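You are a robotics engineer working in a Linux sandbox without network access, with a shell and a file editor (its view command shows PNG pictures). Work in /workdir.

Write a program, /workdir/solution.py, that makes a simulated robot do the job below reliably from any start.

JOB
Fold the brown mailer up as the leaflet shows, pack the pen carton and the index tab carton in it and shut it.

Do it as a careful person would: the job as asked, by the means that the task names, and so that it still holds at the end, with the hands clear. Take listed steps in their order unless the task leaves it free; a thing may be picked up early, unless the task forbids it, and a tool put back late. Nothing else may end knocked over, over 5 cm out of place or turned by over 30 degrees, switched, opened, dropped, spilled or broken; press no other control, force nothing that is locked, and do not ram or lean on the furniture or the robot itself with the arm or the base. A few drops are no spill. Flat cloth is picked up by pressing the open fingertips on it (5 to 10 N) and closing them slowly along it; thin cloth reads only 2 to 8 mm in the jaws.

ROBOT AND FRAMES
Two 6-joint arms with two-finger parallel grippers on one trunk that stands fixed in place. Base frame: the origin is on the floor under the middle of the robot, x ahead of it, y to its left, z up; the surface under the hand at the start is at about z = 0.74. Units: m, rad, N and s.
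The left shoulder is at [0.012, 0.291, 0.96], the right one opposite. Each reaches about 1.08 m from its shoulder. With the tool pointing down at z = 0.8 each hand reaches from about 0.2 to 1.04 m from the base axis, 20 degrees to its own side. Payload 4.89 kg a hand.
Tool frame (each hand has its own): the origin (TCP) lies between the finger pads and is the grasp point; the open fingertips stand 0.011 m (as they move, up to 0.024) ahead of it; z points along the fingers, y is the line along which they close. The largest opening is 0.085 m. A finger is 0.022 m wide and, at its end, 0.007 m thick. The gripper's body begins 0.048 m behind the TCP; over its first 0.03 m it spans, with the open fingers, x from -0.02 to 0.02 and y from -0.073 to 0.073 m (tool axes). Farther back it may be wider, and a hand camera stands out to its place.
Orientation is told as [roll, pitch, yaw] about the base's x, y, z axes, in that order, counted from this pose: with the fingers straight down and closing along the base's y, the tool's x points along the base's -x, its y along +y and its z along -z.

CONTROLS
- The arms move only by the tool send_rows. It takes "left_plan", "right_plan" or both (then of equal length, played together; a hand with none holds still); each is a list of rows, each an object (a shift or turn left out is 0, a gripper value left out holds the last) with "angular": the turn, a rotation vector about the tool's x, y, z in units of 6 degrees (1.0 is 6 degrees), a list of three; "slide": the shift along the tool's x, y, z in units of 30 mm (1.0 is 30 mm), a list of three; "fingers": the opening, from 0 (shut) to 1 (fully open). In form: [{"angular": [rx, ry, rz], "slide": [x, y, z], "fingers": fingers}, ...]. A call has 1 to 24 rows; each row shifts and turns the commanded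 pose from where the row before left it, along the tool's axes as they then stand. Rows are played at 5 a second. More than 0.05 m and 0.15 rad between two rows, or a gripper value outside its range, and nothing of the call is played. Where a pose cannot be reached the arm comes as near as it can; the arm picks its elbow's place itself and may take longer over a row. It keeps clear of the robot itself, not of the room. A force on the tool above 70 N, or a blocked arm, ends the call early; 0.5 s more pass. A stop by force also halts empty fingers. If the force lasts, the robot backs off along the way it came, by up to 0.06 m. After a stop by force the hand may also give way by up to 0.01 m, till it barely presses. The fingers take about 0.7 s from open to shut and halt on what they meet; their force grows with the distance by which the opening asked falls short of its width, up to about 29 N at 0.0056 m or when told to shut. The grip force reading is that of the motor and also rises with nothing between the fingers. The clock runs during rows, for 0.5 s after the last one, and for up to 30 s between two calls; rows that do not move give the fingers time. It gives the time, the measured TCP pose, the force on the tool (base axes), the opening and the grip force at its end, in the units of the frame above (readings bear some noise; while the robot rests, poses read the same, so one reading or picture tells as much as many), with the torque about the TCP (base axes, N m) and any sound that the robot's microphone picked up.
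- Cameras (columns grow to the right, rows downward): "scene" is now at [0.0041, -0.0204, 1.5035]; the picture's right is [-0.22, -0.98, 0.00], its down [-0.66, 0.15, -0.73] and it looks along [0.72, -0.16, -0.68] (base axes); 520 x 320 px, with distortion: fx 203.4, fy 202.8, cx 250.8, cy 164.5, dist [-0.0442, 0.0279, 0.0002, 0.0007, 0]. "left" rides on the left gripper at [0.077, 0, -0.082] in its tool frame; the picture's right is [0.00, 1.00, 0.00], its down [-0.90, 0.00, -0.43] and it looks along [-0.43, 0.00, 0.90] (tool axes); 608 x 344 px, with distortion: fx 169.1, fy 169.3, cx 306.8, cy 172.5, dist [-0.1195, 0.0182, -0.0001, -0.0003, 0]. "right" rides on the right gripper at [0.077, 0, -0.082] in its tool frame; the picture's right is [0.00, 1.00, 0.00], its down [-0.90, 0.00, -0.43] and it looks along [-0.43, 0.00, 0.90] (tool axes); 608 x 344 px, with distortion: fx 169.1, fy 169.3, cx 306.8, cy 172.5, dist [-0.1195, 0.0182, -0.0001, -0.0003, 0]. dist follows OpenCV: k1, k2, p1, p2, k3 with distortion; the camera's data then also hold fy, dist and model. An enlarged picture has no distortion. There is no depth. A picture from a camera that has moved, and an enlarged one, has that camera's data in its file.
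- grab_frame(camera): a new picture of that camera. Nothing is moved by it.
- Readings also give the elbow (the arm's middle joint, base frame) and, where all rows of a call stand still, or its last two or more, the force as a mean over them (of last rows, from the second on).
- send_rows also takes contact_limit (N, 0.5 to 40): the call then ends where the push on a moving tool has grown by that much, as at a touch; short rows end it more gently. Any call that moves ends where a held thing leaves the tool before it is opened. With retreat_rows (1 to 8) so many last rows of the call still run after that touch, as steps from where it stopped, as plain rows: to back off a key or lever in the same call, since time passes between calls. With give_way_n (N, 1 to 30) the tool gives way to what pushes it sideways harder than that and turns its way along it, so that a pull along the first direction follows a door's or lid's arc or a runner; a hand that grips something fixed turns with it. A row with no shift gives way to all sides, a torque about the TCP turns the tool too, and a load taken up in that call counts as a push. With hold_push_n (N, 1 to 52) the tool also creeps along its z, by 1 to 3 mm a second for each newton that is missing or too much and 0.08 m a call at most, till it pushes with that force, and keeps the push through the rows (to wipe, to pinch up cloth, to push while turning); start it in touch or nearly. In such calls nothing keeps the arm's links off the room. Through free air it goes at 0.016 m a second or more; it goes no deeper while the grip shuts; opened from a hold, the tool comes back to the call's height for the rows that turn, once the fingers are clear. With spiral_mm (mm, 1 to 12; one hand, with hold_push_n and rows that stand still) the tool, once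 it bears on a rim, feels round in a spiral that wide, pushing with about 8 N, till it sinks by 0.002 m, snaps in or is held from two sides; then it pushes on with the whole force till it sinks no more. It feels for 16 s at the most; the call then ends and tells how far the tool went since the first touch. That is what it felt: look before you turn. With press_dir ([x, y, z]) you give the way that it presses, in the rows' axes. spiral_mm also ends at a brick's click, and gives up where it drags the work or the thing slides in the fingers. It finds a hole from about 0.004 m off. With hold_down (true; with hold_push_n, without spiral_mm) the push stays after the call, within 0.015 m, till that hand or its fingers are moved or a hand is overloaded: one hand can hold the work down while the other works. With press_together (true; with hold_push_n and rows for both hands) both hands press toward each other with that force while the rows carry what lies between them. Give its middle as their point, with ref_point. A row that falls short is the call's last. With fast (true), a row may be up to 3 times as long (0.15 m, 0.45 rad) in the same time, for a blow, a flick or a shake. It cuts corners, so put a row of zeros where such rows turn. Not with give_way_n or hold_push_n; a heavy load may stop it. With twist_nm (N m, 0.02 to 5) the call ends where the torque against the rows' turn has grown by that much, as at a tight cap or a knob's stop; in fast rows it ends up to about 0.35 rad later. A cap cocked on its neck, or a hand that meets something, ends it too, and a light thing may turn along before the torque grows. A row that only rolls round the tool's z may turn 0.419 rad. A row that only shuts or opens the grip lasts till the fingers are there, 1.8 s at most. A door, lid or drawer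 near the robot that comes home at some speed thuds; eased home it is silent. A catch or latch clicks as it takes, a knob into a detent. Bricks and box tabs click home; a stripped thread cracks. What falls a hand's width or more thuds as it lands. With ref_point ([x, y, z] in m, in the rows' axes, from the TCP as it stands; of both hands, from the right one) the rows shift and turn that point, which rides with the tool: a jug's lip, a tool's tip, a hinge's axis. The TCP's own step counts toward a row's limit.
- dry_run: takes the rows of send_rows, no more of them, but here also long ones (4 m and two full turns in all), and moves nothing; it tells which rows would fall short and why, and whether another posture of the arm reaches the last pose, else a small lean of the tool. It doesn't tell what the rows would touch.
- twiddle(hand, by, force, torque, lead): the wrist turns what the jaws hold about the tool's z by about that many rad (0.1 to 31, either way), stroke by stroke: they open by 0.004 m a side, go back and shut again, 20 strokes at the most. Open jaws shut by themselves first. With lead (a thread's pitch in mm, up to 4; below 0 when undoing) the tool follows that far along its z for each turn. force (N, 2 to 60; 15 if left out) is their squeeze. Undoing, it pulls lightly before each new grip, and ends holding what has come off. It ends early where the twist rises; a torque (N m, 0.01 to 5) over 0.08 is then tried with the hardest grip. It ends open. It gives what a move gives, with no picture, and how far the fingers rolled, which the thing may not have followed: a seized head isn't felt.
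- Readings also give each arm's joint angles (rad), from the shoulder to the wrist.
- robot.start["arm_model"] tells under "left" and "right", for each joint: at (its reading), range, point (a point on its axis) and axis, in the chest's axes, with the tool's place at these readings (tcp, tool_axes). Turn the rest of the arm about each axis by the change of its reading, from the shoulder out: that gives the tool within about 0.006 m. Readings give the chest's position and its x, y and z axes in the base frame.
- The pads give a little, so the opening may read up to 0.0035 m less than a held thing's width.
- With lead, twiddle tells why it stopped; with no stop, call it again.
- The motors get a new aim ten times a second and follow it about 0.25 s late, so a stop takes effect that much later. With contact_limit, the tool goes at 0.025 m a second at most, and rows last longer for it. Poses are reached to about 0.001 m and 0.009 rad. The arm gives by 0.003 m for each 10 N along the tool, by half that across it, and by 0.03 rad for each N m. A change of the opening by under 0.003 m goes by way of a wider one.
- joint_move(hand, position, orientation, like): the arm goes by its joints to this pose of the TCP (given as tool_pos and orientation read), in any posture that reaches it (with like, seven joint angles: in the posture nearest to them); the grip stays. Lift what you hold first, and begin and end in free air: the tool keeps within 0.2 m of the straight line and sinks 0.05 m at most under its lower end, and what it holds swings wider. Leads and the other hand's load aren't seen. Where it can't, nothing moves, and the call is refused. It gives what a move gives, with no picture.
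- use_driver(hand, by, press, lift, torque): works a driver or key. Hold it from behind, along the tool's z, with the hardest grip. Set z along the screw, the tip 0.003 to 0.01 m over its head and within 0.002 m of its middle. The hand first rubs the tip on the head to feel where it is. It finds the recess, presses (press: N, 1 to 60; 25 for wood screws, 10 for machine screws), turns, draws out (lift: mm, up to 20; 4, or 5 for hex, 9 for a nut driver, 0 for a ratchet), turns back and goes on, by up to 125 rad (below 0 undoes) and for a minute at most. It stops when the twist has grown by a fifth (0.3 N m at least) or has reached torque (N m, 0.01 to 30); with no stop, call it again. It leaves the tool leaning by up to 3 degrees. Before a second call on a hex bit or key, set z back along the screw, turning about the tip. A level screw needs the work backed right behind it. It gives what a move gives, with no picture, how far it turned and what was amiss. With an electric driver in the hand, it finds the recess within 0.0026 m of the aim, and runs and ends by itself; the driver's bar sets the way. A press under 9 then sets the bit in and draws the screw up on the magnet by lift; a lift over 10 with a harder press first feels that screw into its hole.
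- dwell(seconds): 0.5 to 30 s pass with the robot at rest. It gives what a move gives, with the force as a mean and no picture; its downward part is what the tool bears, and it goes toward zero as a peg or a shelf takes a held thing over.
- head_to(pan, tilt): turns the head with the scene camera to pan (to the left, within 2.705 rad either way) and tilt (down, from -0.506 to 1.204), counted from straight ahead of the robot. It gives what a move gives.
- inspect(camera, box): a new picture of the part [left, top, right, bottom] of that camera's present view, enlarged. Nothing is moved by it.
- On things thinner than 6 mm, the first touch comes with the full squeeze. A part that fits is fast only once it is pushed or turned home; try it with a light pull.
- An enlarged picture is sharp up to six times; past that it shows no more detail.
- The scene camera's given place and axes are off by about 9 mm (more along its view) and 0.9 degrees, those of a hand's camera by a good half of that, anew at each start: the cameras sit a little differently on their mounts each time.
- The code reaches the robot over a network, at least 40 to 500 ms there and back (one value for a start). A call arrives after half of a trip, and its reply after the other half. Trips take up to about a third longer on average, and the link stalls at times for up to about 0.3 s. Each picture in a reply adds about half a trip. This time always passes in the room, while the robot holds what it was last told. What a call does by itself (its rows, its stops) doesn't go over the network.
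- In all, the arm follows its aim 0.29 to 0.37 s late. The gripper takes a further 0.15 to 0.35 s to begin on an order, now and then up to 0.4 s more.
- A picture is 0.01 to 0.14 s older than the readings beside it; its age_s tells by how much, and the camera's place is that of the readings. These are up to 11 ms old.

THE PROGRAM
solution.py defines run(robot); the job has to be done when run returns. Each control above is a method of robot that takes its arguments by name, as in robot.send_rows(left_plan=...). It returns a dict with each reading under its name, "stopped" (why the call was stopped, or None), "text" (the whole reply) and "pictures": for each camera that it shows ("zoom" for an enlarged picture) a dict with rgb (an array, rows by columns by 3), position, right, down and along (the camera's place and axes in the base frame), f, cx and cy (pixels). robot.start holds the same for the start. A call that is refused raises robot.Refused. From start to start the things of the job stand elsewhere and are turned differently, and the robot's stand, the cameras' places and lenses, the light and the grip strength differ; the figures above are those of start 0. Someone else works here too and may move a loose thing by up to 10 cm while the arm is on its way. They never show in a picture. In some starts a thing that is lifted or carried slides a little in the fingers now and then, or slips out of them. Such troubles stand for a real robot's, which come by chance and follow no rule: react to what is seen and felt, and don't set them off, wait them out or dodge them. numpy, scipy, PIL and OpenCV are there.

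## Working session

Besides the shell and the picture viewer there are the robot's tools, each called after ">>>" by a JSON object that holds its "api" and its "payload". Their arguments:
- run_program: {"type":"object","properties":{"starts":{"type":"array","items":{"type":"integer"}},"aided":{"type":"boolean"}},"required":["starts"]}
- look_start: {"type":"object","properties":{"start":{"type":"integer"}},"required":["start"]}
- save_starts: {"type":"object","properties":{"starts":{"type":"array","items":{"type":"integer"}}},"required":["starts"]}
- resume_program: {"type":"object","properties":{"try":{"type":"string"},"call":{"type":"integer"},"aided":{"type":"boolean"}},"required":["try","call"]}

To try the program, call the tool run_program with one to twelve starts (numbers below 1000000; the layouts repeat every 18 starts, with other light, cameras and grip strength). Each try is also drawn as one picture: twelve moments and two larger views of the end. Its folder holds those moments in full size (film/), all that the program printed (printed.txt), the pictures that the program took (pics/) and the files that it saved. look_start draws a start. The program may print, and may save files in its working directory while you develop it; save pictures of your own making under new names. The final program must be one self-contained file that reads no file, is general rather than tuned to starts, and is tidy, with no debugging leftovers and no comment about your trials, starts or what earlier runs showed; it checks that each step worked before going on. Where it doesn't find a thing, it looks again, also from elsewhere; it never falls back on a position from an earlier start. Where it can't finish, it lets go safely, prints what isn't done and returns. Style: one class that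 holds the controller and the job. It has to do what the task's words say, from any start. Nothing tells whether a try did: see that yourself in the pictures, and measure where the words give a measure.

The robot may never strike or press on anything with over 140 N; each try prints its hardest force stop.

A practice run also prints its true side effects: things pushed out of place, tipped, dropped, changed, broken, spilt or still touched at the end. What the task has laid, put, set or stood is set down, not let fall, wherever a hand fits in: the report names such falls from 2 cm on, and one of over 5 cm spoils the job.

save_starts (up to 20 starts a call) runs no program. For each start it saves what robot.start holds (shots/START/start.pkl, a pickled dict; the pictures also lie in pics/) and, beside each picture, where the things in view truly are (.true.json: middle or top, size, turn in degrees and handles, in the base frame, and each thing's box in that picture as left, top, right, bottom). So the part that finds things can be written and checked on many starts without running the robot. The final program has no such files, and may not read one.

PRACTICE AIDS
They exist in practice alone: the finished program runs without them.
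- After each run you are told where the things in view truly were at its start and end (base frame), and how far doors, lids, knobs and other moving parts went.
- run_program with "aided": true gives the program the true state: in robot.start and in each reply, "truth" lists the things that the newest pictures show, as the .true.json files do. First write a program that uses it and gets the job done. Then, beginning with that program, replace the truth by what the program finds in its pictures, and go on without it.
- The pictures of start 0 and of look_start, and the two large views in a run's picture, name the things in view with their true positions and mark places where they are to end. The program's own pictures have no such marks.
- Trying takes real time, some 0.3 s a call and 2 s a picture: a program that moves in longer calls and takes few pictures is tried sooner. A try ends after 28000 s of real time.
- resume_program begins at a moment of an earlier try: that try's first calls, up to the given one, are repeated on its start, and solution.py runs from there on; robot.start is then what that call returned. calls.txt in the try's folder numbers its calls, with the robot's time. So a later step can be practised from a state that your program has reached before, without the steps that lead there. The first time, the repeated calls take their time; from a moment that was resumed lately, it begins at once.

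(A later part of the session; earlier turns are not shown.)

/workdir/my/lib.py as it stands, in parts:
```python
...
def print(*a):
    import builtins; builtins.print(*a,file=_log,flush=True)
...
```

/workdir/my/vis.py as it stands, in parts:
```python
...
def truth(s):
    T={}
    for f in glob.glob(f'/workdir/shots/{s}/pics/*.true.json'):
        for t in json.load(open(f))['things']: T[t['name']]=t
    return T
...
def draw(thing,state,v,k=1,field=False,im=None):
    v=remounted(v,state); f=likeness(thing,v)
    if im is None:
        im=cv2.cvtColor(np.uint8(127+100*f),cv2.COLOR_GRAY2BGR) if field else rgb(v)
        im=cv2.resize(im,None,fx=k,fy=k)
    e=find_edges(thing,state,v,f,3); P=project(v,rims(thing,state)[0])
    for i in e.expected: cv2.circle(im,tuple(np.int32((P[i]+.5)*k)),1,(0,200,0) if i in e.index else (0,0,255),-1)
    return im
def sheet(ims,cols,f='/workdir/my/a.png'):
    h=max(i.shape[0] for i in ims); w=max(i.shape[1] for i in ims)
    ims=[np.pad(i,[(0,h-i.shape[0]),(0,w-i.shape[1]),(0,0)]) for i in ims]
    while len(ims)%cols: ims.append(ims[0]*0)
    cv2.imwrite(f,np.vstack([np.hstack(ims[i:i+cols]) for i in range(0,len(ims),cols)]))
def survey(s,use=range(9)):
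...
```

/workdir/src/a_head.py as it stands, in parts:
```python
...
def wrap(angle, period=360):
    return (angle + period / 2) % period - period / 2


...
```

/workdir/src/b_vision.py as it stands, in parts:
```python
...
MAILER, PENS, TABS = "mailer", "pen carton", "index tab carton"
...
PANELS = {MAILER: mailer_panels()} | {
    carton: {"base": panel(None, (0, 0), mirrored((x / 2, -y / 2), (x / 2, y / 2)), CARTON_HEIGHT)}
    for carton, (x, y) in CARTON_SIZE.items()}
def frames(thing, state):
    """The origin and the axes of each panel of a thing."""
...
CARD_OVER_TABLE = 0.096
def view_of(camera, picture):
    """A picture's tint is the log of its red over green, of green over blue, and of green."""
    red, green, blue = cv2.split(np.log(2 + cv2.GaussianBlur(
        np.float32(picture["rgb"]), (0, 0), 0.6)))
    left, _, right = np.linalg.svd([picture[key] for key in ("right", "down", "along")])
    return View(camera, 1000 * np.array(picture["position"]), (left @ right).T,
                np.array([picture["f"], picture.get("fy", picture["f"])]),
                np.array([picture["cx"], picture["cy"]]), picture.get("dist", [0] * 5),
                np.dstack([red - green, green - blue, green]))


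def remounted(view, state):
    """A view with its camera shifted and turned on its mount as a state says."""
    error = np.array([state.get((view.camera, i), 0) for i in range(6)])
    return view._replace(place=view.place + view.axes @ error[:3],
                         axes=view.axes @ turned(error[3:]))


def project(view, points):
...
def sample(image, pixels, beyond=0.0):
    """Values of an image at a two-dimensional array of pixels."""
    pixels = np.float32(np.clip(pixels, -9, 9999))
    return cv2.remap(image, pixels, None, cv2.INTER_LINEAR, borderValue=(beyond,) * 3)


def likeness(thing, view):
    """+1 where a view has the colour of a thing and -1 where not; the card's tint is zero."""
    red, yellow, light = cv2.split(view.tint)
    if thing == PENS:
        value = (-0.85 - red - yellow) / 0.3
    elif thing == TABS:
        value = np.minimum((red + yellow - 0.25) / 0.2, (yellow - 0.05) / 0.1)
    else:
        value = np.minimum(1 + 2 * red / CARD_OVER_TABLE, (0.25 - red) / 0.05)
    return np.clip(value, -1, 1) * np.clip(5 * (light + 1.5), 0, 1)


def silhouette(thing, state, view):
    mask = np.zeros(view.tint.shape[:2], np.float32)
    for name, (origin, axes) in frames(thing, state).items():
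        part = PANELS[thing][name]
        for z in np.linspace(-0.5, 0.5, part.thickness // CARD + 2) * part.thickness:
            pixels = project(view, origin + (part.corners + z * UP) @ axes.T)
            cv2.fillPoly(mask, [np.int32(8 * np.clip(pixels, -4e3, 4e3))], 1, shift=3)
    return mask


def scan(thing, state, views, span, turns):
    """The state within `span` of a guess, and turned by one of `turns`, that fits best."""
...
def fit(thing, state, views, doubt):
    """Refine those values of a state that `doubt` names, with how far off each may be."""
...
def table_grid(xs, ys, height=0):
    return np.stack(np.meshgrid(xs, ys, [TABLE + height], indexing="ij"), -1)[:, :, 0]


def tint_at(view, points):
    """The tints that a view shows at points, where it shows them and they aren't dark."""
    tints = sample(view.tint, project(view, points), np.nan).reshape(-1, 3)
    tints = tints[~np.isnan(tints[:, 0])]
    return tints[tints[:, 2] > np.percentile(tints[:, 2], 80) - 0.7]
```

View /workdir/my/a.png

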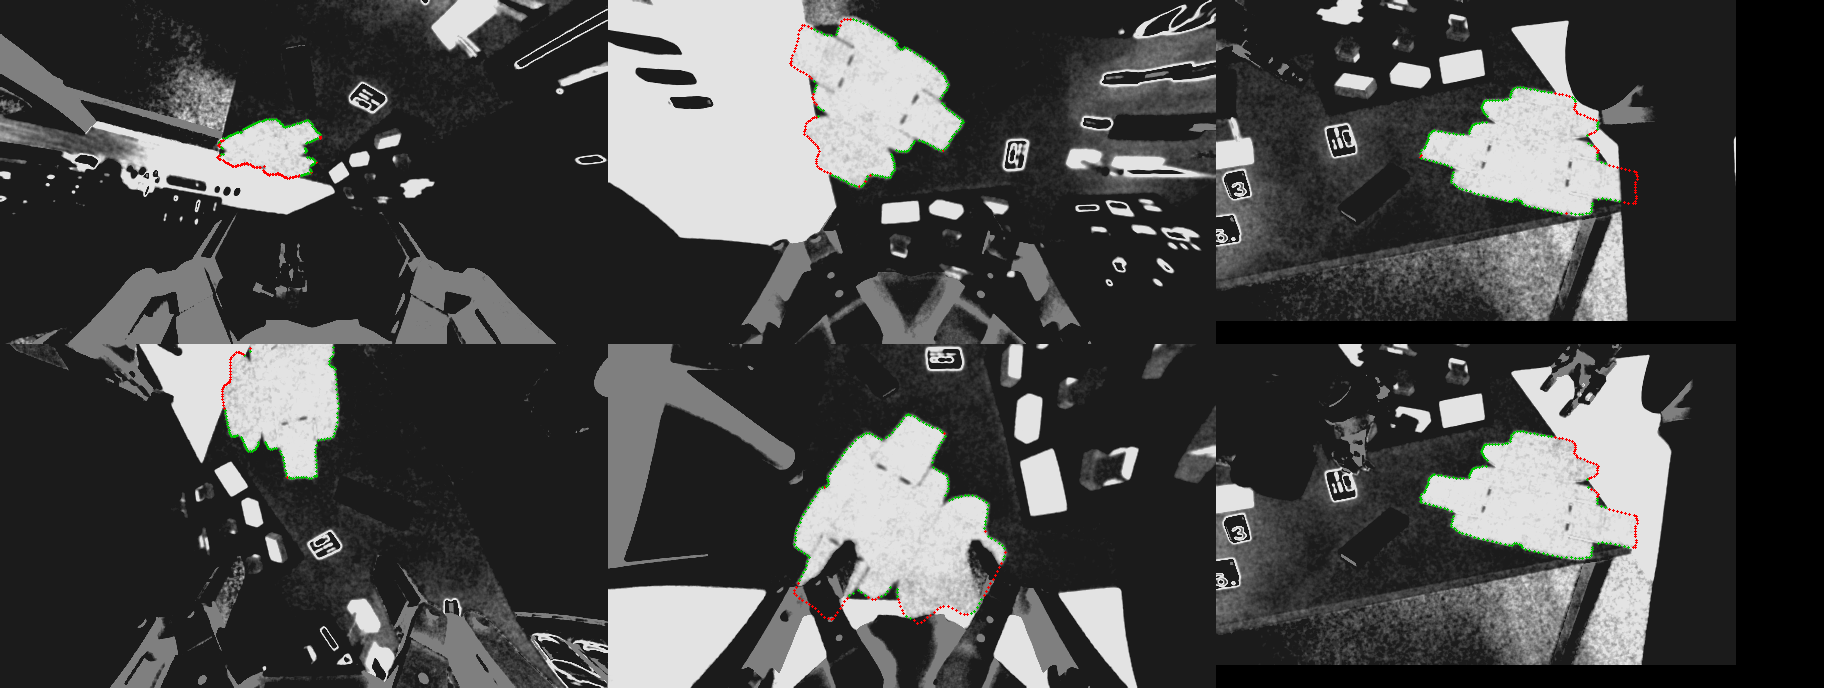

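```bash
cd /workdir; sed -i 's/np.array(\[picture\["cx"\], picture\["cy"\]\]), picture.get/np.array([picture["cx"], picture["cy"]]) - 0.5, picture.get/; s/np.minimum(1 + 2 \* red \/ CARD_OVER_TABLE, (0.25 - red) \/ 0.05)/np.minimum((red + 0.055) \/ 0.04, (0.25 - red) \/ 0.05)/' src/b_vision.py
cat >> my/vis.py <<'E'
def err(s,st):
    T=truth(s); fr=frames(MAILER,st)
    E=[fr['base'][0][:2]-1e3*np.array(T['brown mailer']['centre'][:2])]
    for k,n in (('back','back wall'),('front','front wall'),('lid','lid'),('tuck','tuck flap'),((1,'outer'),'right outer wall'),((-1,'outer'),'left outer wall'),((1,'inner'),'right inner wall'),((-1,'inner'),'left inner wall')):
        if 'brown mailer '+n in T: E.append(fr[k][0][:2]-1e3*np.array(T['brown mailer '+n]['pivot'][:2]))
    return np.mean(E,0)
E
cat > my/t.py <<'E'
import sys; sys.path.insert(0,'my')
import vis; from vis import *
for s in (0,1,2,4,7,8,13,14):
    V,F=survey(s); st=F.state
    o=[err(s,survey(s,u)[1].state).round(1) for u in((0,3,6),(1,4,7))]
    w=[np.median(tint_at(remounted(V[i],st),table_grid(np.arange(800,1000,10),np.arange(-800,-740,5))),0) for i in(0,1)]
    print(s,err(s,st).round(1),'L,R',*o,'single',*[err(s,fit(MAILER,st,[V[i]],dict(x=9,y=9,yaw=5)).state).round(1) for i in (0,3,6,1,4,7)],'z %.0f %.0f'%(st['left',2],st['right',2]),*w)
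E
python my/t.py
```

```text
0 [-0.3 -0.5] L,R [-0.3 -0.3] [-0.4 -0.4] single [-0.2 -0.4] [-0.5 -0.5] [-0.   0.1] [-0.2 -0.7] [-0.2 -0.3] [-0.5 -0.6] z 10 5 [ 0.07  0.07 -0.02] [ 0.08  0.08 -0.1 ]
1 [0.8 0.7] L,R [-0.5  1.1] [0.5 0.9] single [-0.2  0.4] [0.5 0.7] [0.6 1. ] [1.1 0.6] [0.9 0.8] [0.7 0.6] z -7 -1 [ 0.08  0.07 -0.02] [0.08 0.08 0.07]
2 [ 0.4 -0.9] L,R [-0.2 -0.6] [ 0.9 -0.6] single [ 0.  -0.9] [ 0.1 -1.1] [ 0.2 -0.3] [ 0.7 -1.1] [ 0.7 -0.8] [ 0.5 -0.9] z -1 -11 [ 0.07  0.07 -0.08] [ 0.08  0.08 -0.09]
4 [ 1.4 -0.5] L,R [ 1.2 -0.6] [ 1.3 -0. ] single [ 1.3 -0.6] [ 1.3 -0.7] [ 1.1 -0.2] [ 1.3 -0.7] [ 1.6 -0.5] [ 1.4 -0.3] z -10 2 [ 0.08  0.08 -0.03] [0.06 0.08 0.07]
7 [-0.8 -1.1] L,R [-2.1 -1. ] [-0.9 -0.7] single [-1.1 -2.3] [-1.2 -1.2] [-1.  -1.1] [-0.9 -1.2] [-0.7 -0.8] [-0.8 -0.8] z 8 -13 [ 0.07  0.07 -0.05] [ 0.08  0.08 -0.03]
8 [ 0.  -1.2] L,R [ 0.2 -1.1] [-0.  -1.1] single [ 0.1 -1.2] [ 0.1 -1. ] [ 0.2 -1.3] [ 0.  -1.2] [-0.  -1.2] [ 0.  -1.1] z -13 6 [ 0.07  0.08 -0.06] [0.07 0.08 0.1 ]
13 [ 0.9 -1. ] L,R [ 1.  -1.9] [ 1.2 -0.2] single [ 1.3 -1.7] [ 0.7 -0.9] [ 1.3 -1.3] [ 0.7 -1.1] [ 1. -1.] [ 0.9 -0.8] z 4 0 [ 0.07  0.07 -0.06] [0.08 0.08 0.02]
14 [ 0.4 -1.7] L,R [ 0.2 -1.9] [-0.2 -1.2] single [ 0.2 -2.5] [ 0.1 -1.8] [ 0.3 -1.5] [ 0.5 -2. ] [ 0.6 -1.6] [ 0.3 -1.5] z -5 -8 [ 0.07  0.07 -0.02] [0.06 0.08 0.06]
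```

```bash
cd /workdir; cat >> src/b_vision.py <<'E'
def front_edge(view):
    """The x of the table's edge, in a view from above the table."""
    xs = np.arange(450, 800.0)
    tint = sample(view.tint, project(view, table_grid(xs, np.arange(-560, 120, 4))), np.nan)
    rise = np.clip(np.nan_to_num(tint[8:] - tint[:-8]) @ [0, 4, 1], 0, 1.5).mean(axis=1)
    return xs[4:-4][rise > 0.9 * rise.max()].mean()


MAP_X, MAP_Y = np.arange(400, 1300, 5), np.arange(-900, 400, 5)


def bare_table(view):
    red, yellow, light = cv2.split(sample(view.tint, project(view, table_grid(MAP_X, MAP_Y)), -9.0))
    return (abs(red + CARD_OVER_TABLE) < 0.06) & (abs(yellow + CARD_OVER_TABLE) < 0.075) & (light > -0.6)


def footprint(thing, state, margin=0):
    cells = np.zeros((len(MAP_X), len(MAP_Y)), np.uint8)
    for name, (origin, axes) in frames(thing, state).items():
        x, y, _ = (origin + PANELS[thing][name].corners @ axes.T).T
        cv2.fillPoly(cells, [np.int32(np.c_[y - MAP_Y[0], x - MAP_X[0]] / 5 + 0.5)], 1)
    return distances_to(cells) <= margin


def distances_to(cells):
    return 5 * cv2.distanceTransform(np.uint8(cells == 0), cv2.DIST_L2, 5)


def on_map(values, points):
    cells = (np.atleast_2d(points)[..., 1::-1] - [MAP_Y[0], MAP_X[0]]) / 5
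    return sample(values, cells.reshape(-1, cells.shape[-2], 2)).reshape(cells.shape[:-1])


E
cat > my/t.py <<'E'
import sys; sys.path.insert(0,'my')
import vis; from vis import *
ims=[];ims2=[]
for s in (0,1,2,4,7,8,13,14):
    V,F=survey(s); st=F.state; V=[remounted(v,st) for v in V]; T=truth(s); o=[]; free=np.sum([bare_table(v) for v in V],0)>=2
    free|=footprint(MAILER,st,15)
    for c in (PENS,TABS):
        G=table_grid(MAP_X,MAP_Y,18); m=sum(np.maximum(sample(likeness(c,v),project(v,G)),0) for v in V)
        m=cv2.blur(m,(9,9))-cv2.blur(m,(45,45))*2; m[MAP_X<560]=0; m[:,MAP_Y<-720]=0
        x,y,_=G.reshape(-1,3)[m.argmax()]
        g=scan(c,dict(x=x,y=y,yaw=0),V[1:3],60,np.arange(-90,90,12)); f=fit(c,g,V,dict(x=10,y=10,yaw=10)); g=f.state
        o.append('%.1f %.1f %.1f %d/%d'%(g['x']-1e3*T[c]['centre'][0],g['y']-1e3*T[c]['centre'][1],wrap(g['yaw']-T[c]['yaw'],180),len(f.matched),len(f.expected))); free|=footprint(c,g,25)
        if s in(4,8): ims2+=[draw(c,g,v,field=True) for v in V[:3]]
    e=front_edge(V[1]); print(s,o,e); free[MAP_X<e+10]=1
    ims.append(cv2.cvtColor(np.uint8(free)[::-1,::-1]*255,cv2.COLOR_GRAY2BGR))
sheet(ims,4); sheet([cv2.resize(i,None,fx=.7,fy=.7,interpolation=cv2.INTER_AREA) for i in ims2],3,'my/b.png')
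E
python my/t.py; python - <<'E'
import sys; sys.path.insert(0,'/workdir/my')
from vis import *
for s in range(18):
    T=truth(s); e=round(T['figure six block']['centre'][0]*1e3-100,-1); f=lambda k:'(%4.0f,%4.0f,%4.0f)'%(T[k]['centre'][0]*1e3-e,T[k]['centre'][1]*1e3,T[k]['yaw'])
    print(s,e,'M',f('brown mailer'),'P',f(PENS),'T',f(TABS),'six %.0f'%(T['figure six block']['centre'][1]*1e3))
E
```

```text
0 ['-2.0 2.4 0.9 209/370', '-1.4 0.8 0.3 224/260'] 639.5
1 ['2.9 -1.3 0.4 307/414', '0.6 0.0 0.4 210/270'] 590.5
2 ['-0.4 0.9 -0.1 262/371', '0.1 -0.9 -0.5 201/251'] 590.0
4 ['1.2 2.4 0.4 299/398', '-18.0 -10.8 89.9 97/258'] 690.5
7 ['-2.4 1.0 -0.2 325/413', '-0.6 -1.2 0.2 204/261'] 588.5
8 ['0.4 -3.1 -0.1 357/414', '0.4 -1.3 0.4 218/270'] 590.0
13 ['0.9 0.2 0.4 300/366', '0.6 -1.6 0.1 215/240'] 590.5
14 ['0.0 -0.1 0.0 332/393', '-1.0 -0.5 1.0 234/270'] 688.0
0 630.0 M ( 196,-365,  74) P ( 136,  45,-124) T ( 324, -38, -12) six 182Traceback (most recent call last):
  File "<stdin>", line 4, in <module>
KeyError: 'figure six block'
```

View /workdir/my/a.png

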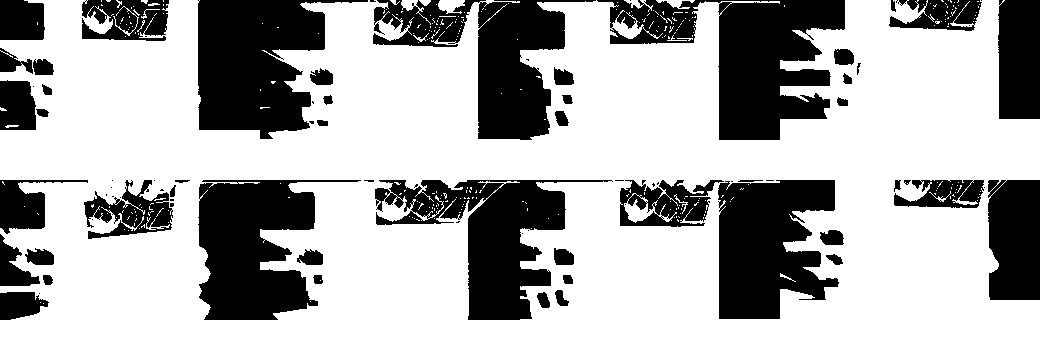

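View /workdir/my/b.png

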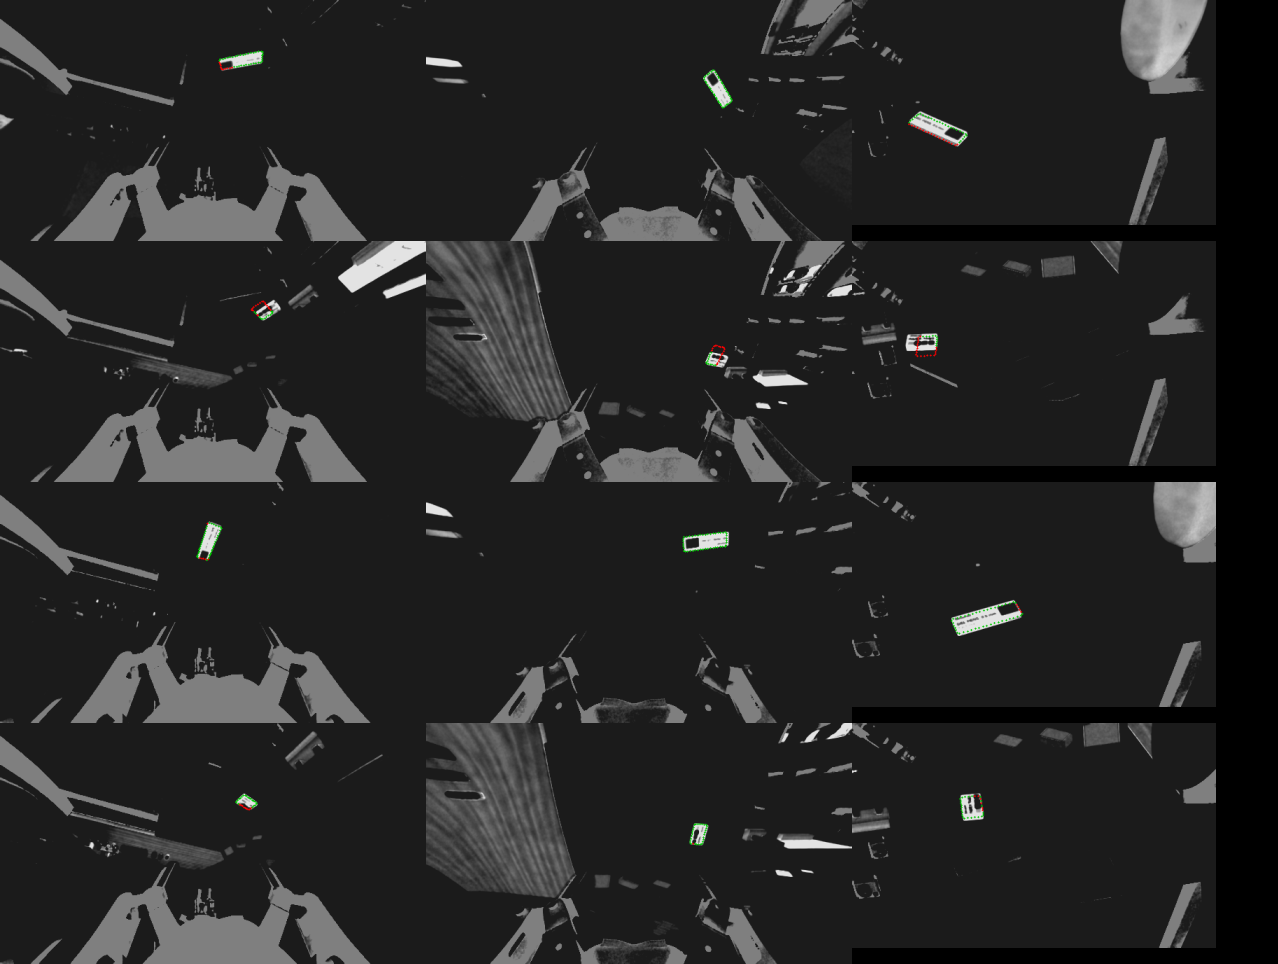

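```bash
cd /workdir; python - <<'E'
s=open('src/b_vision.py').read()
i=s.index('def likeness('); j=s.index('def silhouette(')
s=s[:i]+'''def likeness(thing, view):
    """+1 where a view has the colour of a thing, -1 where not, 0 where it is too dark."""
    red, yellow, light = cv2.split(view.tint)
    if thing == MAILER:
        card = np.minimum((red + 0.055) / 0.04, (0.25 - red) / 0.05)
        return np.clip(card, -1, 1) * np.clip(5 * (light + 1.5), 0, 1)
    if thing == PENS:
        tests = (-0.65 - red - yellow) / 0.25, (light - yellow + 1.2) / 0.2
    else:
        tests = (red + yellow - 0.3) / 0.2, (red - 0.08) / 0.06, yellow / 0.1, (light + 1.5) / 0.2
    value = np.clip(np.min(tests, axis=0), -1, 1)
    printed = np.zeros(value.shape, np.uint8)
    for blob in cv2.findContours(np.uint8(value > 0), cv2.RETR_EXTERNAL, cv2.CHAIN_APPROX_NONE)[0]:
        cv2.fillPoly(printed, [cv2.convexHull(blob)], 1)
    value[cv2.erode(printed, None) > 0] = 1
    return value


'''+s[j:]
open('src/b_vision.py','w').write(s)
E
cat > my/t.py <<'E'
import sys; sys.path.insert(0,'my')
import vis; from vis import *
for s in (0,1,2,4,7,8,13,14):
    V,F=survey(s); st=F.state; V=[remounted(v,st) for v in V]; T=truth(s); o=[]; t=time.time()
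    for c in (PENS,TABS):
        g=scan(c,dict(x=850,y=-200,yaw=0),V[1:3],380,np.arange(-90,90,15)); f=fit(c,g,V,dict(x=10,y=10,yaw=10)); g=f.state
        o.append('%.1f %.1f %.1f %d/%d'%(g['x']-1e3*T[c]['centre'][0],g['y']-1e3*T[c]['centre'][1],wrap(g['yaw']-T[c]['yaw'],180),len(f.matched),len(f.expected)))
    print(s,o,[(front_edge(V[i]),int(V[i].place[0])) for i in (1,4)],'%.1f'%(time.time()-t))
for s in range(18):
    T=truth(s); f=lambda k:'(%4.0f,%4.0f,%4.0f)'%(T[k]['centre'][0]*1e3,T[k]['centre'][1]*1e3,T[k]['yaw']) if k in T else '-'
    print(s,'M',f('brown mailer'),'P',f(PENS),'T',f(TABS),'six',f('figure six block'),'3',f('figure three block'))
E
python my/t.py
```

```text
0 ['-1.3 0.7 0.8 296/370', '-1.4 0.7 0.2 234/260'] [(np.float64(639.5), 743), (np.float64(639.5), 820)] 2.5
1 ['-0.0 1.1 -0.3 397/414', '0.5 -0.2 0.4 244/270'] [(np.float64(590.5), 746), (np.float64(589.5), 827)] 2.1
2 ['-0.1 -0.2 -0.5 357/372', '-0.0 -0.7 -0.3 199/251'] [(np.float64(590.0), 734), (np.float64(589.5), 826)] 2.3
4 ['1.8 1.2 0.1 388/398', '0.7 0.7 -0.1 237/259'] [(np.float64(690.5), 750), (np.float64(690.5), 817)] 2.3
7 ['-1.0 -0.7 0.2 401/414', '-0.5 -1.3 -0.1 211/261'] [(np.float64(588.5), 743), (np.float64(588.0), 820)] 2.0
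8 ['-0.1 -1.1 -0.0 408/414', '0.5 -1.3 0.5 218/270'] [(np.float64(590.0), 749), (np.float64(590.5), 822)] 2.2
13 ['1.4 -0.2 0.4 337/366', '0.6 -1.6 -0.1 230/240'] [(np.float64(590.5), 747), (np.float64(590.5), 822)] 2.2
14 ['-0.9 -1.1 0.8 366/393', '-0.7 -0.5 0.3 236/270'] [(np.float64(688.0), 745), (np.float64(688.0), 816)] 2.0
0 M ( 826,-365,  74) P ( 766,  45,-124) T ( 954, -38, -12) six ( 730, 182, -93) 3 ( 840, 157, -85)
1 M ( 798,-484, -21) P ( 942,-133, -63) T ( 656,-248, 139) six - 3 -
2 M ( 828,-207, 178) P ( 671,  25,  74) T ( 845,  51,-134) six ( 680, 182, -93) 3 ( 790, 157, -85)
3 M ( 783,-368,-124) P ( 744,-121,  89) T ( 963, -40, 151) six ( 730, 182, -93) 3 ( 840, 157, -85)
4 M ( 796,-406, -74) P ( 823, -60,-136) T ( 941, -34,-101) six ( 780,  82, -93) 3 -
5 M ( 814,-382, -82) P ( 851, -66,  43) T (1039,-155, -86) six ( 780,  82, -93) 3 ( 890,  57, -85)
6 M ( 731,-361,-108) P ( 706,   4,  69) T ( 960, -91, 155) six ( 680, 182, -93) 3 -
7 M ( 734,-425,-121) P ( 722,-100, 128) T ( 894, -56,   4) six ( 680, 182, -93) 3 ( 790, 157, -85)
8 M ( 789,-335,-180) P ( 721,-124, -80) T ( 902,-120,  -4) six ( 680, 132, -93) 3 ( 790, 107, -85)
9 M ( 771,-453, -67) P ( 667, -97,  83) T ( 771, -98, 117) six ( 680,  82, -93) 3 ( 790,  57, -85)
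10 M ( 781,-334, -85) P ( 694, -56,-141) T ( 869, -22, -90) six ( 680, 132, -93) 3 ( 790, 107, -85)
11 M ( 783,-419, -51) P ( 778, -88,   3) T ( 933,-111,  23) six ( 680,  82, -93) 3 ( 790,  57, -85)
12 M ( 738,-421, -85) P ( 918,-195,   3) T ( 843, -98,-174) six ( 680, 132, -93) 3 ( 790, 107, -85)
13 M ( 749,-268, -38) P ( 692,  23,-109) T ( 867,  56, -45) six ( 680, 182, -93) 3 ( 790, 157, -85)
14 M ( 805,-462, -63) P ( 882, -20, 100) T ( 963, -97, -87) six - 3 -
15 M ( 764,-293,-108) P ( 763,  42, -60) T ( 953, -76, 137) six ( 730, 182, -93) 3 ( 840, 157, -85)
16 M ( 784,-245,-104) P ( 759,  33,  -9) T ( 961, -63,-114) six ( 730, 182, -93) 3 ( 840, 157, -85)
17 M ( 716,-260, -92) P ( 834,  23,-108) T ( 974,  16,-161) six ( 730, 182, -93) 3 ( 840, 157, -85)
```

```bash
cd /workdir; for r in 017 018 024 025 026 027; do echo == $r; cat runs/${r}_start5/log.txt | grep -v "^{" | cut -c1-175 | tail -32; done; sed -n '/^def run/,$p' runs/024_start5/solution.py;  sed -n '/^def run/,$p' runs/027_start5/solution.py
```

```text
== 017
  pose [ 747.2 -307.2  740. ] -89.8 tilt 0
[3]  l [ 647.9 -253.6  741.3] e [ 0.2 -0.1 -0.2] F [0.3, -0.2, 2.8] w3.4/31 
  pose [ 719.6 -281.4  740. ] -106.6 tilt 0
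[7]  l [ 639.9 -200.8  747.6] e [0. 0. 0.] F [0.2, 0.1, -0.1] w2.7/31 fw=-3
  pose [ 719.7 -281.6  740. ] -106.4 tilt 7
  MARK under after call 12
[14]  l [ 702.8 -256.3  757.5] e [-0.2 -0.5  7.5] F [-2.7, 2.1, 13.9] w85.7/0 bw=7 l=5
  pose [ 720. -281.  740.] -106.1 tilt 0
[16] 30 r [ 906.1 -423.6  829.8] e [-0.1  0.5  1.2] F [-0.3, -1.4, -1.6] w0.0/29 bw=22 l=11
[ 0.1  0.9 14.4]
[18] 60 r [ 846.7 -406.   905.1] e [ 0.3 -0.1  1.3] F [0.4, -0.8, -0.9] w0.0/29 bw=56 l=9
[-0.4  1.7 14.5]
[20] 80 r [ 791.5 -380.   901.8] e [0.9 0.9 0.4] F [1.4, 0.2, 0.6] w0.0/29 bw=78 l=8
[ 0.2  1.1 13.2]
[22] 110 r [ 752.  -349.9  810.8] e [0.9 0.9 1.6] F [2.1, -1.2, 2.7] w0.0/29 bw=114
[ 0.5  0.6 13.8]
[24] 135 r [ 729.  -342.8  802.5] e [1.9 1.1 1.4] F [4.5, -1.6, 1.9] w0.0/29 lbe=-2 bw=135 rbe=-2
[-0.8  1.7 13.9]
[25]  r [ 728.5 -342.8  802.4] e [1.4 1.1 1.3] F [3.0, -1.1, 2.5] w0.0/29 lbe=-2 bw=136 rbe=-2
[26]  r [ 728.4 -343.   802.3] e [1.3 0.9 1.2] F [2.1, -0.5, 1.9] w0.0/29 lbe=-2 bw=136 rbe=-2
[27]  r [ 764.9 -353.5  810.1] e [1.1 1.  0.1] F [0.8, 0.9, -0.3] w0.0/29 bw=105
  MARK bw after call 27
== 018
  pose [ 721. -281.  740.] -105.7 tilt 0
  OFF left 7.0 call 2
  pose [ 721.  -280.9  740. ] -105.6 tilt 0
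[3]  l [ 603.1 -155.7  734.5] e [0. 0. 0.] F [-0.2, -0.2, 0.1] w36.1/0 bw=79
[7]  l [ 701.9 -218.1  782.7] e [-3.6  2.3  1.9] F [-0.3, -0.6, 1.4] w2.8/31 fw=114 bw=74
[0.03, -0.14, -0.02]
[8]  l [ 679.1 -211.5  787. ] e [-4.6  2.8  0.1] F [0.5, -0.1, 0.4] w2.8/31 fw=84 bw=73
[0.03, -0.05, -0.03]
  MARK held after call 9
[12] 90 r [ 713.7 -395.5  781. ] e [-0.7  0.7  0.8] F [0.9, -0.7, -0.9] w0.0/29 fw=84 rbe=88 bw=84
[14] 155 r [ 725.8 -370.9  779.5] e [-1.   0.1  0.2] F [-1.0, -1.9, 0.9] w0.0/29 fw=84 rbe=142 bw=75
[17]  r [ 684.3 -463.8  787. ] e [0. 0. 0.] F [0.1, -0.6, 0.1] w0.0/29 fw=84 rbe=82 bw=73
[20] 90 r [ 667.5 -383.3  776.4] e [ 0.  -0.1  1.1] F [-0.6, -0.9, 0.2] w0.0/29 fw=84 rbe=82 bw=73 rfe=86
[22] 155 r [ 670.3 -355.2  776.7] e [0.3 0.  1.4] F [0.9, -0.8, 0.4] w0.0/29 fw=84 rbe=82 bw=73 rfe=147
[25]  r [ 654.9 -457.   787.2] e [0. 0. 0.] F [-0.1, -0.8, -0.5] w0.0/29 fw=84 rbe=82 bw=73 rfe=85
[26]  r [ 655.  -457.1  787.3] e [ 0.1 -0.1  0.1] F [0.1, 0.7, 0.3] w0.0/29 fw=84 rbe=82 bw=73 rfe=85
  MARK ears after call 27
== 024
  pose [ 720. -280.  740.] -105.7 tilt 1
[1]  r [ 709.7 -372.6  771.9] e [ -1.2  -2.7 -13.9] F [0.5, 0.6, 6.3] w30.0/1 riw=120 row=90 rwt=51 rfe=90 fw=85 bw=80
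[3]  r [ 709.  -371.5  771.4] e [ -1.4  -1.2 -15. ] F [-0.6, 2.9, 4.9] w9.1/3 riw=120 row=90 rwt=59 rfe=90 fw=85 bw=80 rbe=90
[4] 20 r [ 709.1 -371.4  771.1] e [-1.3 -1.1 -9.3] F [0.0, 2.7, 14.3] w9.1/3 riw=119 row=90 rwt=61 rfe=90 fw=85 bw=81 rbe=90
[5] 16 r [ 709.2 -371.5  770.3] e [-1.2 -1.2 -6.1] F [-1.1, 2.2, 22.9] w9.1/3 riw=114 row=90 rwt=66 rfe=90 fw=85 bw=81 rbe=90
[6] 12 r [ 709.2 -371.4  769.8] e [-1.2 -1.1 -2.6] F [-1.6, 1.8, 29.2] w9.1/3 riw=111 row=90 rwt=69 rfe=90 fw=85 bw=82 rbe=90
[7] 8 r [ 709.2 -371.1  769.1] e [-1.2 -0.8  0.7] F [-1.1, 2.0, 36.3] w9.1/3 riw=105 row=90 rwt=76 rfe=90 fw=85 bw=82 rbe=90
  TEXT ['heard: click, click']
[8] 4 r [ 709.2 -371.   768.7] e [-1.2 -0.7  4.3] F [-2.7, 2.2, 44.3] w9.1/2 riw=100 row=90 rwt=80 rfe=90 fw=85 bw=83 rbe=90
[10]  r [ 709.2 -371.   768.7] e [-1.2 -0.7  4.3] F [-2.7, 2.2, 44.3] w9.1/2 riw=100 row=90 rwt=81 rfe=90 fw=85 bw=83 rbe=90
[11]  r [ 709.2 -371.1  769. ] e [-1.2 -0.8 -7.4] F [2.8, 1.5, 20.0] w9.1/4 riw=99 row=90 rwt=82 rfe=90 fw=85 bw=83 rbe=90
[13]  r [ 709.  -371.8  769.7] e [ -2.3  -1.3 -15.2] F [0.5, 0.8, 3.8] w40.2/0 riw=98 row=90 rwt=81 rfe=89 fw=85 bw=83 rbe=89
== 025
  pose [ 720.  -280.4  740. ] -105.7 tilt 0
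[2]  r [ 709.4 -371.7  769.6] e [0.1 0.  0. ] F [1.5, 3.2, 3.3] w9.5/36 row=90 riw=99 rbe=89 rwt=81 rfe=90 fw=89 bw=83
  pose [ 720.  -282.1  740. ] -71.8 tilt 0
[6]  r [ 761.5 -363.2  769.7] e [-0.2 -1.3  0.1] F [0.2, 2.2, 5.2] w9.5/35 row=90 riw=99 rbe=90 rwt=81 rfe=90 fw=89 bw=83
[9]  l [ 720.6 -191.8  778.6] e [-0.2  0.3  0.5] F [-1.7, -0.3, 0.8] w0.0/29 row=90 riw=99 rbe=90 rwt=81 rfe=90 fw=89 bw=83 lbe=150
[10]  l [ 677.3 -100.   787.1] e [0. 0. 0.] F [0.3, -0.5, 0.0] w0.0/28 row=90 riw=99 rbe=90 rwt=81 rfe=90 fw=89 bw=83 lbe=79
[13]  l [ 666.6 -209.3  776. ] e [ 1.4  1.  -0.2] F [0.5, 1.4, 0.6] w0.0/29 row=90 riw=99 rbe=90 rwt=81 rfe=90 fw=89 lfe=150 bw=83 lbe=79
[14]  l [ 648.  -110.4  787.2] e [0. 0. 0.] F [0.9, 0.2, -0.4] w0.0/29 row=90 riw=99 rbe=90 rwt=81 rfe=90 fw=89 lfe=79 bw=83 lbe=79
[17]  l [ 677.7 -155.2  859.4] e [-0.9  1.   0.7] F [0.1, 1.1, -0.2] w44.5/0 row=90 riw=99 rbe=90 rwt=81 rfe=90 fw=89 lfe=79 bw=83 low=84 lwt=6 lbe=88 liw=5
[19]  l [ 692.1 -197.2  817.7] e [-0.1  0.2  1.8] F [0.4, -0.2, 2.0] w44.8/1 row=90 riw=99 rbe=90 rwt=81 rfe=90 fw=89 lfe=89 bw=83 low=89 lwt=75 lbe=89 liw=11
[20]  l [ 695.  -206.3  788.3] e [-0.2  0.3  2.1] F [0.6, -0.1, 1.2] w44.5/1 row=90 riw=99 rbe=90 rwt=81 rfe=90 fw=88 lfe=89 bw=83 low=89 lwt=89 lbe=89 liw=50
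[21]  l [ 704.9 -192.6  785.9] e [-0.5  0.1  1.2] F [-0.4, -1.4, 0.1] w45.0/1 row=90 riw=99 rbe=90 rwt=81 rfe=90 fw=88 lfe=89 bw=84 low=89 lwt=89 lbe=89 liw=65
[23]  l [ 703.7 -193.   784. ] e [-0.3  0.2  3.5] F [-1.1, 0.2, 4.9] w10.9/8 row=90 riw=99 rbe=90 rwt=81 rfe=90 fw=88 lfe=90 bw=84 low=90 lwt=69 lbe=90 liw=109
[24] 8 l [ 703.9 -192.8  776.9] e [-0.1  0.4  3.4] F [-0.2, 0.4, 5.7] w10.4/5 row=90 riw=99 rbe=90 rwt=81 rfe=90 fw=88 lfe=90 bw=84 low=90 lwt=69 lbe=90 liw=109
[25] 2 l [ 703.6 -192.7  775.9] e [-0.4  0.5  8.4] F [-1.6, 2.7, 15.0] w10.4/4 row=90 riw=99 rbe=90 rwt=81 rfe=90 fw=88 lfe=90 bw=84 low=90 lwt=69 lbe=90 liw=109
[26] -4 l [ 703.3 -193.1  775.5] e [-0.7  0.1 14. ] F [-2.0, 5.1, 23.7] w10.4/4 row=90 riw=99 rbe=90 rwt=81 rfe=90 fw=88 lfe=90 bw=84 low=90 lwt=69 lbe=90 liw=109
[27] -8 l [ 703.1 -193.3  775. ] e [-0.9 -0.1 17.5] F [-3.2, 6.7, 30.7] w10.4/3 row=90 riw=99 rbe=90 rwt=81 rfe=90 fw=88 lfe=90 bw=84 low=90 lwt=70 lbe=90 liw=109
[28] -12 l [ 703.1 -193.5  774.7] e [-0.9 -0.3 21.2] F [-3.7, 6.9, 36.5] w10.4/4 row=90 riw=99 rbe=90 rwt=81 rfe=90 fw=88 lfe=90 bw=84 low=90 lwt=70 lbe=90 liw=109
[30]  l [ 703.2 -192.8  775.7] e [-0.8  0.4  2.2] F [-1.1, 2.3, 3.8] w9.2/36 row=90 riw=99 rbe=90 rwt=81 rfe=90 fw=88 lfe=90 bw=84 low=90 lwt=70 lbe=90 liw=110
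  MARK tray after call 31
== 026
  pose [ 720.2 -282.2  740. ] -71.8 tilt 0
[1] 4 l [ 703.1 -193.2  775.4] e [0. 0. 4.] F [-2.6, 2.6, 10.6] w9.0/36 low=90 row=90 riw=99 rbe=90 lbe=90 rwt=81 rfe=90 bw=84 fw=88
[2] 8 l [ 703.1 -193.3  775.4] e [ 0.  -0.1  8. ] F [-1.3, 2.7, 17.0] w9.0/36 low=90 row=90 riw=99 rbe=90 lbe=90 rwt=81 rfe=90 bw=84 fw=88
[3] 12 l [ 703.  -193.3  775.3] e [-0.1 -0.1 11.9] F [-1.6, 4.8, 24.6] w9.5/36 low=90 row=90 riw=99 rbe=90 lbe=90 rwt=81 rfe=90 bw=84 fw=88
[4] 16 l [ 703.  -193.4  775.2] e [-0.1 -0.2 15.8] F [-2.2, 7.2, 31.5] w9.5/36 low=90 row=90 riw=99 rbe=90 lbe=90 rwt=81 rfe=90 bw=84 fw=88
[5] 20 l [ 703.1 -193.6  774.9] e [ 0.  -0.4 19.5] F [-3.3, 8.0, 38.1] w9.5/36 low=90 row=90 riw=99 rbe=90 lbe=90 rwt=81 rfe=90 bw=84 fw=88
  TEXT ['heard: click, click']
[6] 24 l [ 703.  -193.6  774.2] e [-0.1 -0.4 22.8] F [-4.4, 8.8, 42.1] w9.5/36 low=90 row=90 riw=99 rbe=90 lbe=90 rwt=81 rfe=90 bw=84 fw=88
[7]  l [ 702.9 -192.8  774.1] e [-0.2  0.4 -1.3] F [-0.2, -1.9, 1.1] w9.5/35 low=90 row=90 riw=99 rbe=90 lbe=89 rwt=81 rfe=90 bw=84 fw=88
  MARK tray after call 7
== 027
  pose [ 720.  -282.2  740. ] -71.8 tilt 0
  pose [ 749.8 -279.4  740. ] -89.7 tilt 0
[5]  r [ 764.7 -369.7  769.7] e [ 0.2  0.4 -0.1] F [-0.2, -0.1, 3.2] w8.9/36 low=90 row=90 riw=99 lwt=81 rwt=81 lfe=90 rfe=90 bw=84 fw=88
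  OFF left 8.6 call 6
[8]  l [ 819.5 -194.   848.2] e [5.5 7.1 4.5] F [7.6, 30.4, 15.4] w3.2/31 low=90 row=90 riw=99 lwt=81 rwt=81 lfe=90 rfe=90 llw=2 bw=84 fw=88 rbe=90
  OFF right 5.4 call 11
[12]  r [ 880.9 -304.5  954.3] e [0. 0. 0.] F [-1.0, 0.5, 0.4] w40.5/0 low=90 row=90 riw=100 lwt=81 rwt=79 lfe=90 rfe=91 llw=3 bw=86 fw=88 l=14 rbe=90
  MARK t0 after call 12
[14] 45 r [ 824.  -309.9  955.6] e [ 0.5 -0.8  2.5] F [2.7, 1.6, 3.3] w40.5/0 low=90 row=90 riw=100 lwt=81 rwt=79 lfe=90 rfe=91 llw=4 bw=86 fw=88 l=16 tf=27 rbe=90
[16] 90 r [ 812.4 -310.2  934.9] e [ 0.6 -1.   3.3] F [1.8, -0.4, 6.5] w42.2/0 low=90 row=90 riw=100 lwt=81 rwt=79 lfe=90 rfe=91 llw=4 bw=86 fw=88 l=16 tf=44 rbe=90
[18]  r [ 809.9 -310.6  913.4] e [ 0.4 -1.4  3.7] F [-2.0, 0.1, 7.6] w44.4/3 low=90 row=90 riw=100 lwt=81 rwt=79 lfe=90 rfe=91 bw=86 fw=88 l=28 tf=61 rbe=90
[20]  r [ 814.6 -311.8  908.2] e [ 0.8 -2.2  5.4] F [0.6, -2.5, 11.1] w26.8/9 low=90 row=90 riw=100 lwt=81 rwt=79 lfe=90 rfe=91 bw=86 fw=88 l=31 tf=72 rbe=90
[22]  r [ 818.4 -311.8  905.8] e [ 0.5 -2.2  7.3] F [-0.7, -1.3, 12.8] w26.8/23 low=90 row=90 riw=100 lwt=81 rwt=79 lfe=90 rfe=90 bw=86 fw=88 l=34 tf=73 rbe=90
[24]  r [ 819.5 -311.4  905.1] e [ 0.7 -1.8  6.8] F [-0.7, -2.3, 13.7] w26.8/23 low=90 row=90 riw=100 lwt=81 rwt=79 lfe=90 rfe=90 bw=86 fw=87 l=34 tf=73 rbe=90
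[27]  r [ 816.  -308.6  949.9] e [0. 0. 0.] F [0.7, -0.3, 0.3] w51.4/0 low=90 row=90 riw=100 lwt=81 rwt=79 lfe=90 rfe=90 llw=3 bw=86 fw=87 l=21 tf=48 rbe=90
  MARK t1 after call 27
def run(robot):
    b=setup(robot); h='right'; s=1
    def Q(X,z,l=32,g=10,Y=28): return at(M(s*X,Y,z),RW(s,0,l),g)
    b.mv(h,Q(89,26,g=30),sync=False); b.st(h)
    b.mv(h,Q(89.5,26,g=9),wait=4,sync=False); b.pic('left'); b.st(h)
    for z in (20,16,12,8,4):
        b.mv(h,Q(89.5,z,g=9),sync=False,step=.002); b.st(h,z)
    b.pic('left'); b.pic(h); b.st(h)
    b.mv(h,Q(89.5,16,g=9),sync=False);b.st(h)
    b.mv(h,Q(89.5,26,g=40),wait=4,sync=False); b.pic('left'); b.st(h)
def run(robot):
    b=setup(robot); h='left'
    p,R=b.cmd[h]
    b.mv(h,(None,None,.04),wait=2); b.mv(h,(p-R[:,2]*.09,),at(M(-200,0,150),RW(-1,45),40))
    carry('right',.75,-.28,-90); b.pic('scene'); b.pic(h); tpose(b); b.st('right')
    b.mv(h,wingpose(-1,70,20,40,t=60),wingpose(-1,-20,20,40,t=35)); b.pic(h)
    b.mv(h,wingpose(-1,-30,1.5,3,t=35),wait=4,sync=False); b.st(h)
    h='right'; p,R=b.cmd[h]
    b.mv(h,(None,None,.04),wait=2); b.mv(h,(p-R[:,2]*.09,),at(M(190,0,200),RW(1,25),40),tuckpose(170,40,-32,40,15),tuckpose(35,32,-32,40,15)); b.pic(h); b.st(h); mark('t0')
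    T=lambda u,n,g=40:tuckpose(35,u,n,g,15)
    for A in ((0,15,30,45),(60,75,90)):
        b.mv(h,*[T(32*C(a),32*S(a)) for a in A],sync=False,step=.012); b.pic(h); b.st(h,A[-1])
    b.mv(h,T(-22,32),sync=False,step=.012); b.pic(h); b.st(h)
    b.mv(h,T(-30,17,20),wait=3,sync=False,step=.012); b.pic(h); b.st(h)
    b.mv(h,T(-34,7,9),wait=3,sync=False,step=.012); b.pic(h); b.st(h)
    b.mv(h,T(-34,3,3),wait=3,sync=False,step=.012); b.pic(h); b.st(h)
    b.mv(h,T(-25,35,50),wait=2,sync=False,step=.005); b.mv(h,T(20,35,50)); b.pic(h); b.st(h); mark('t1')
```

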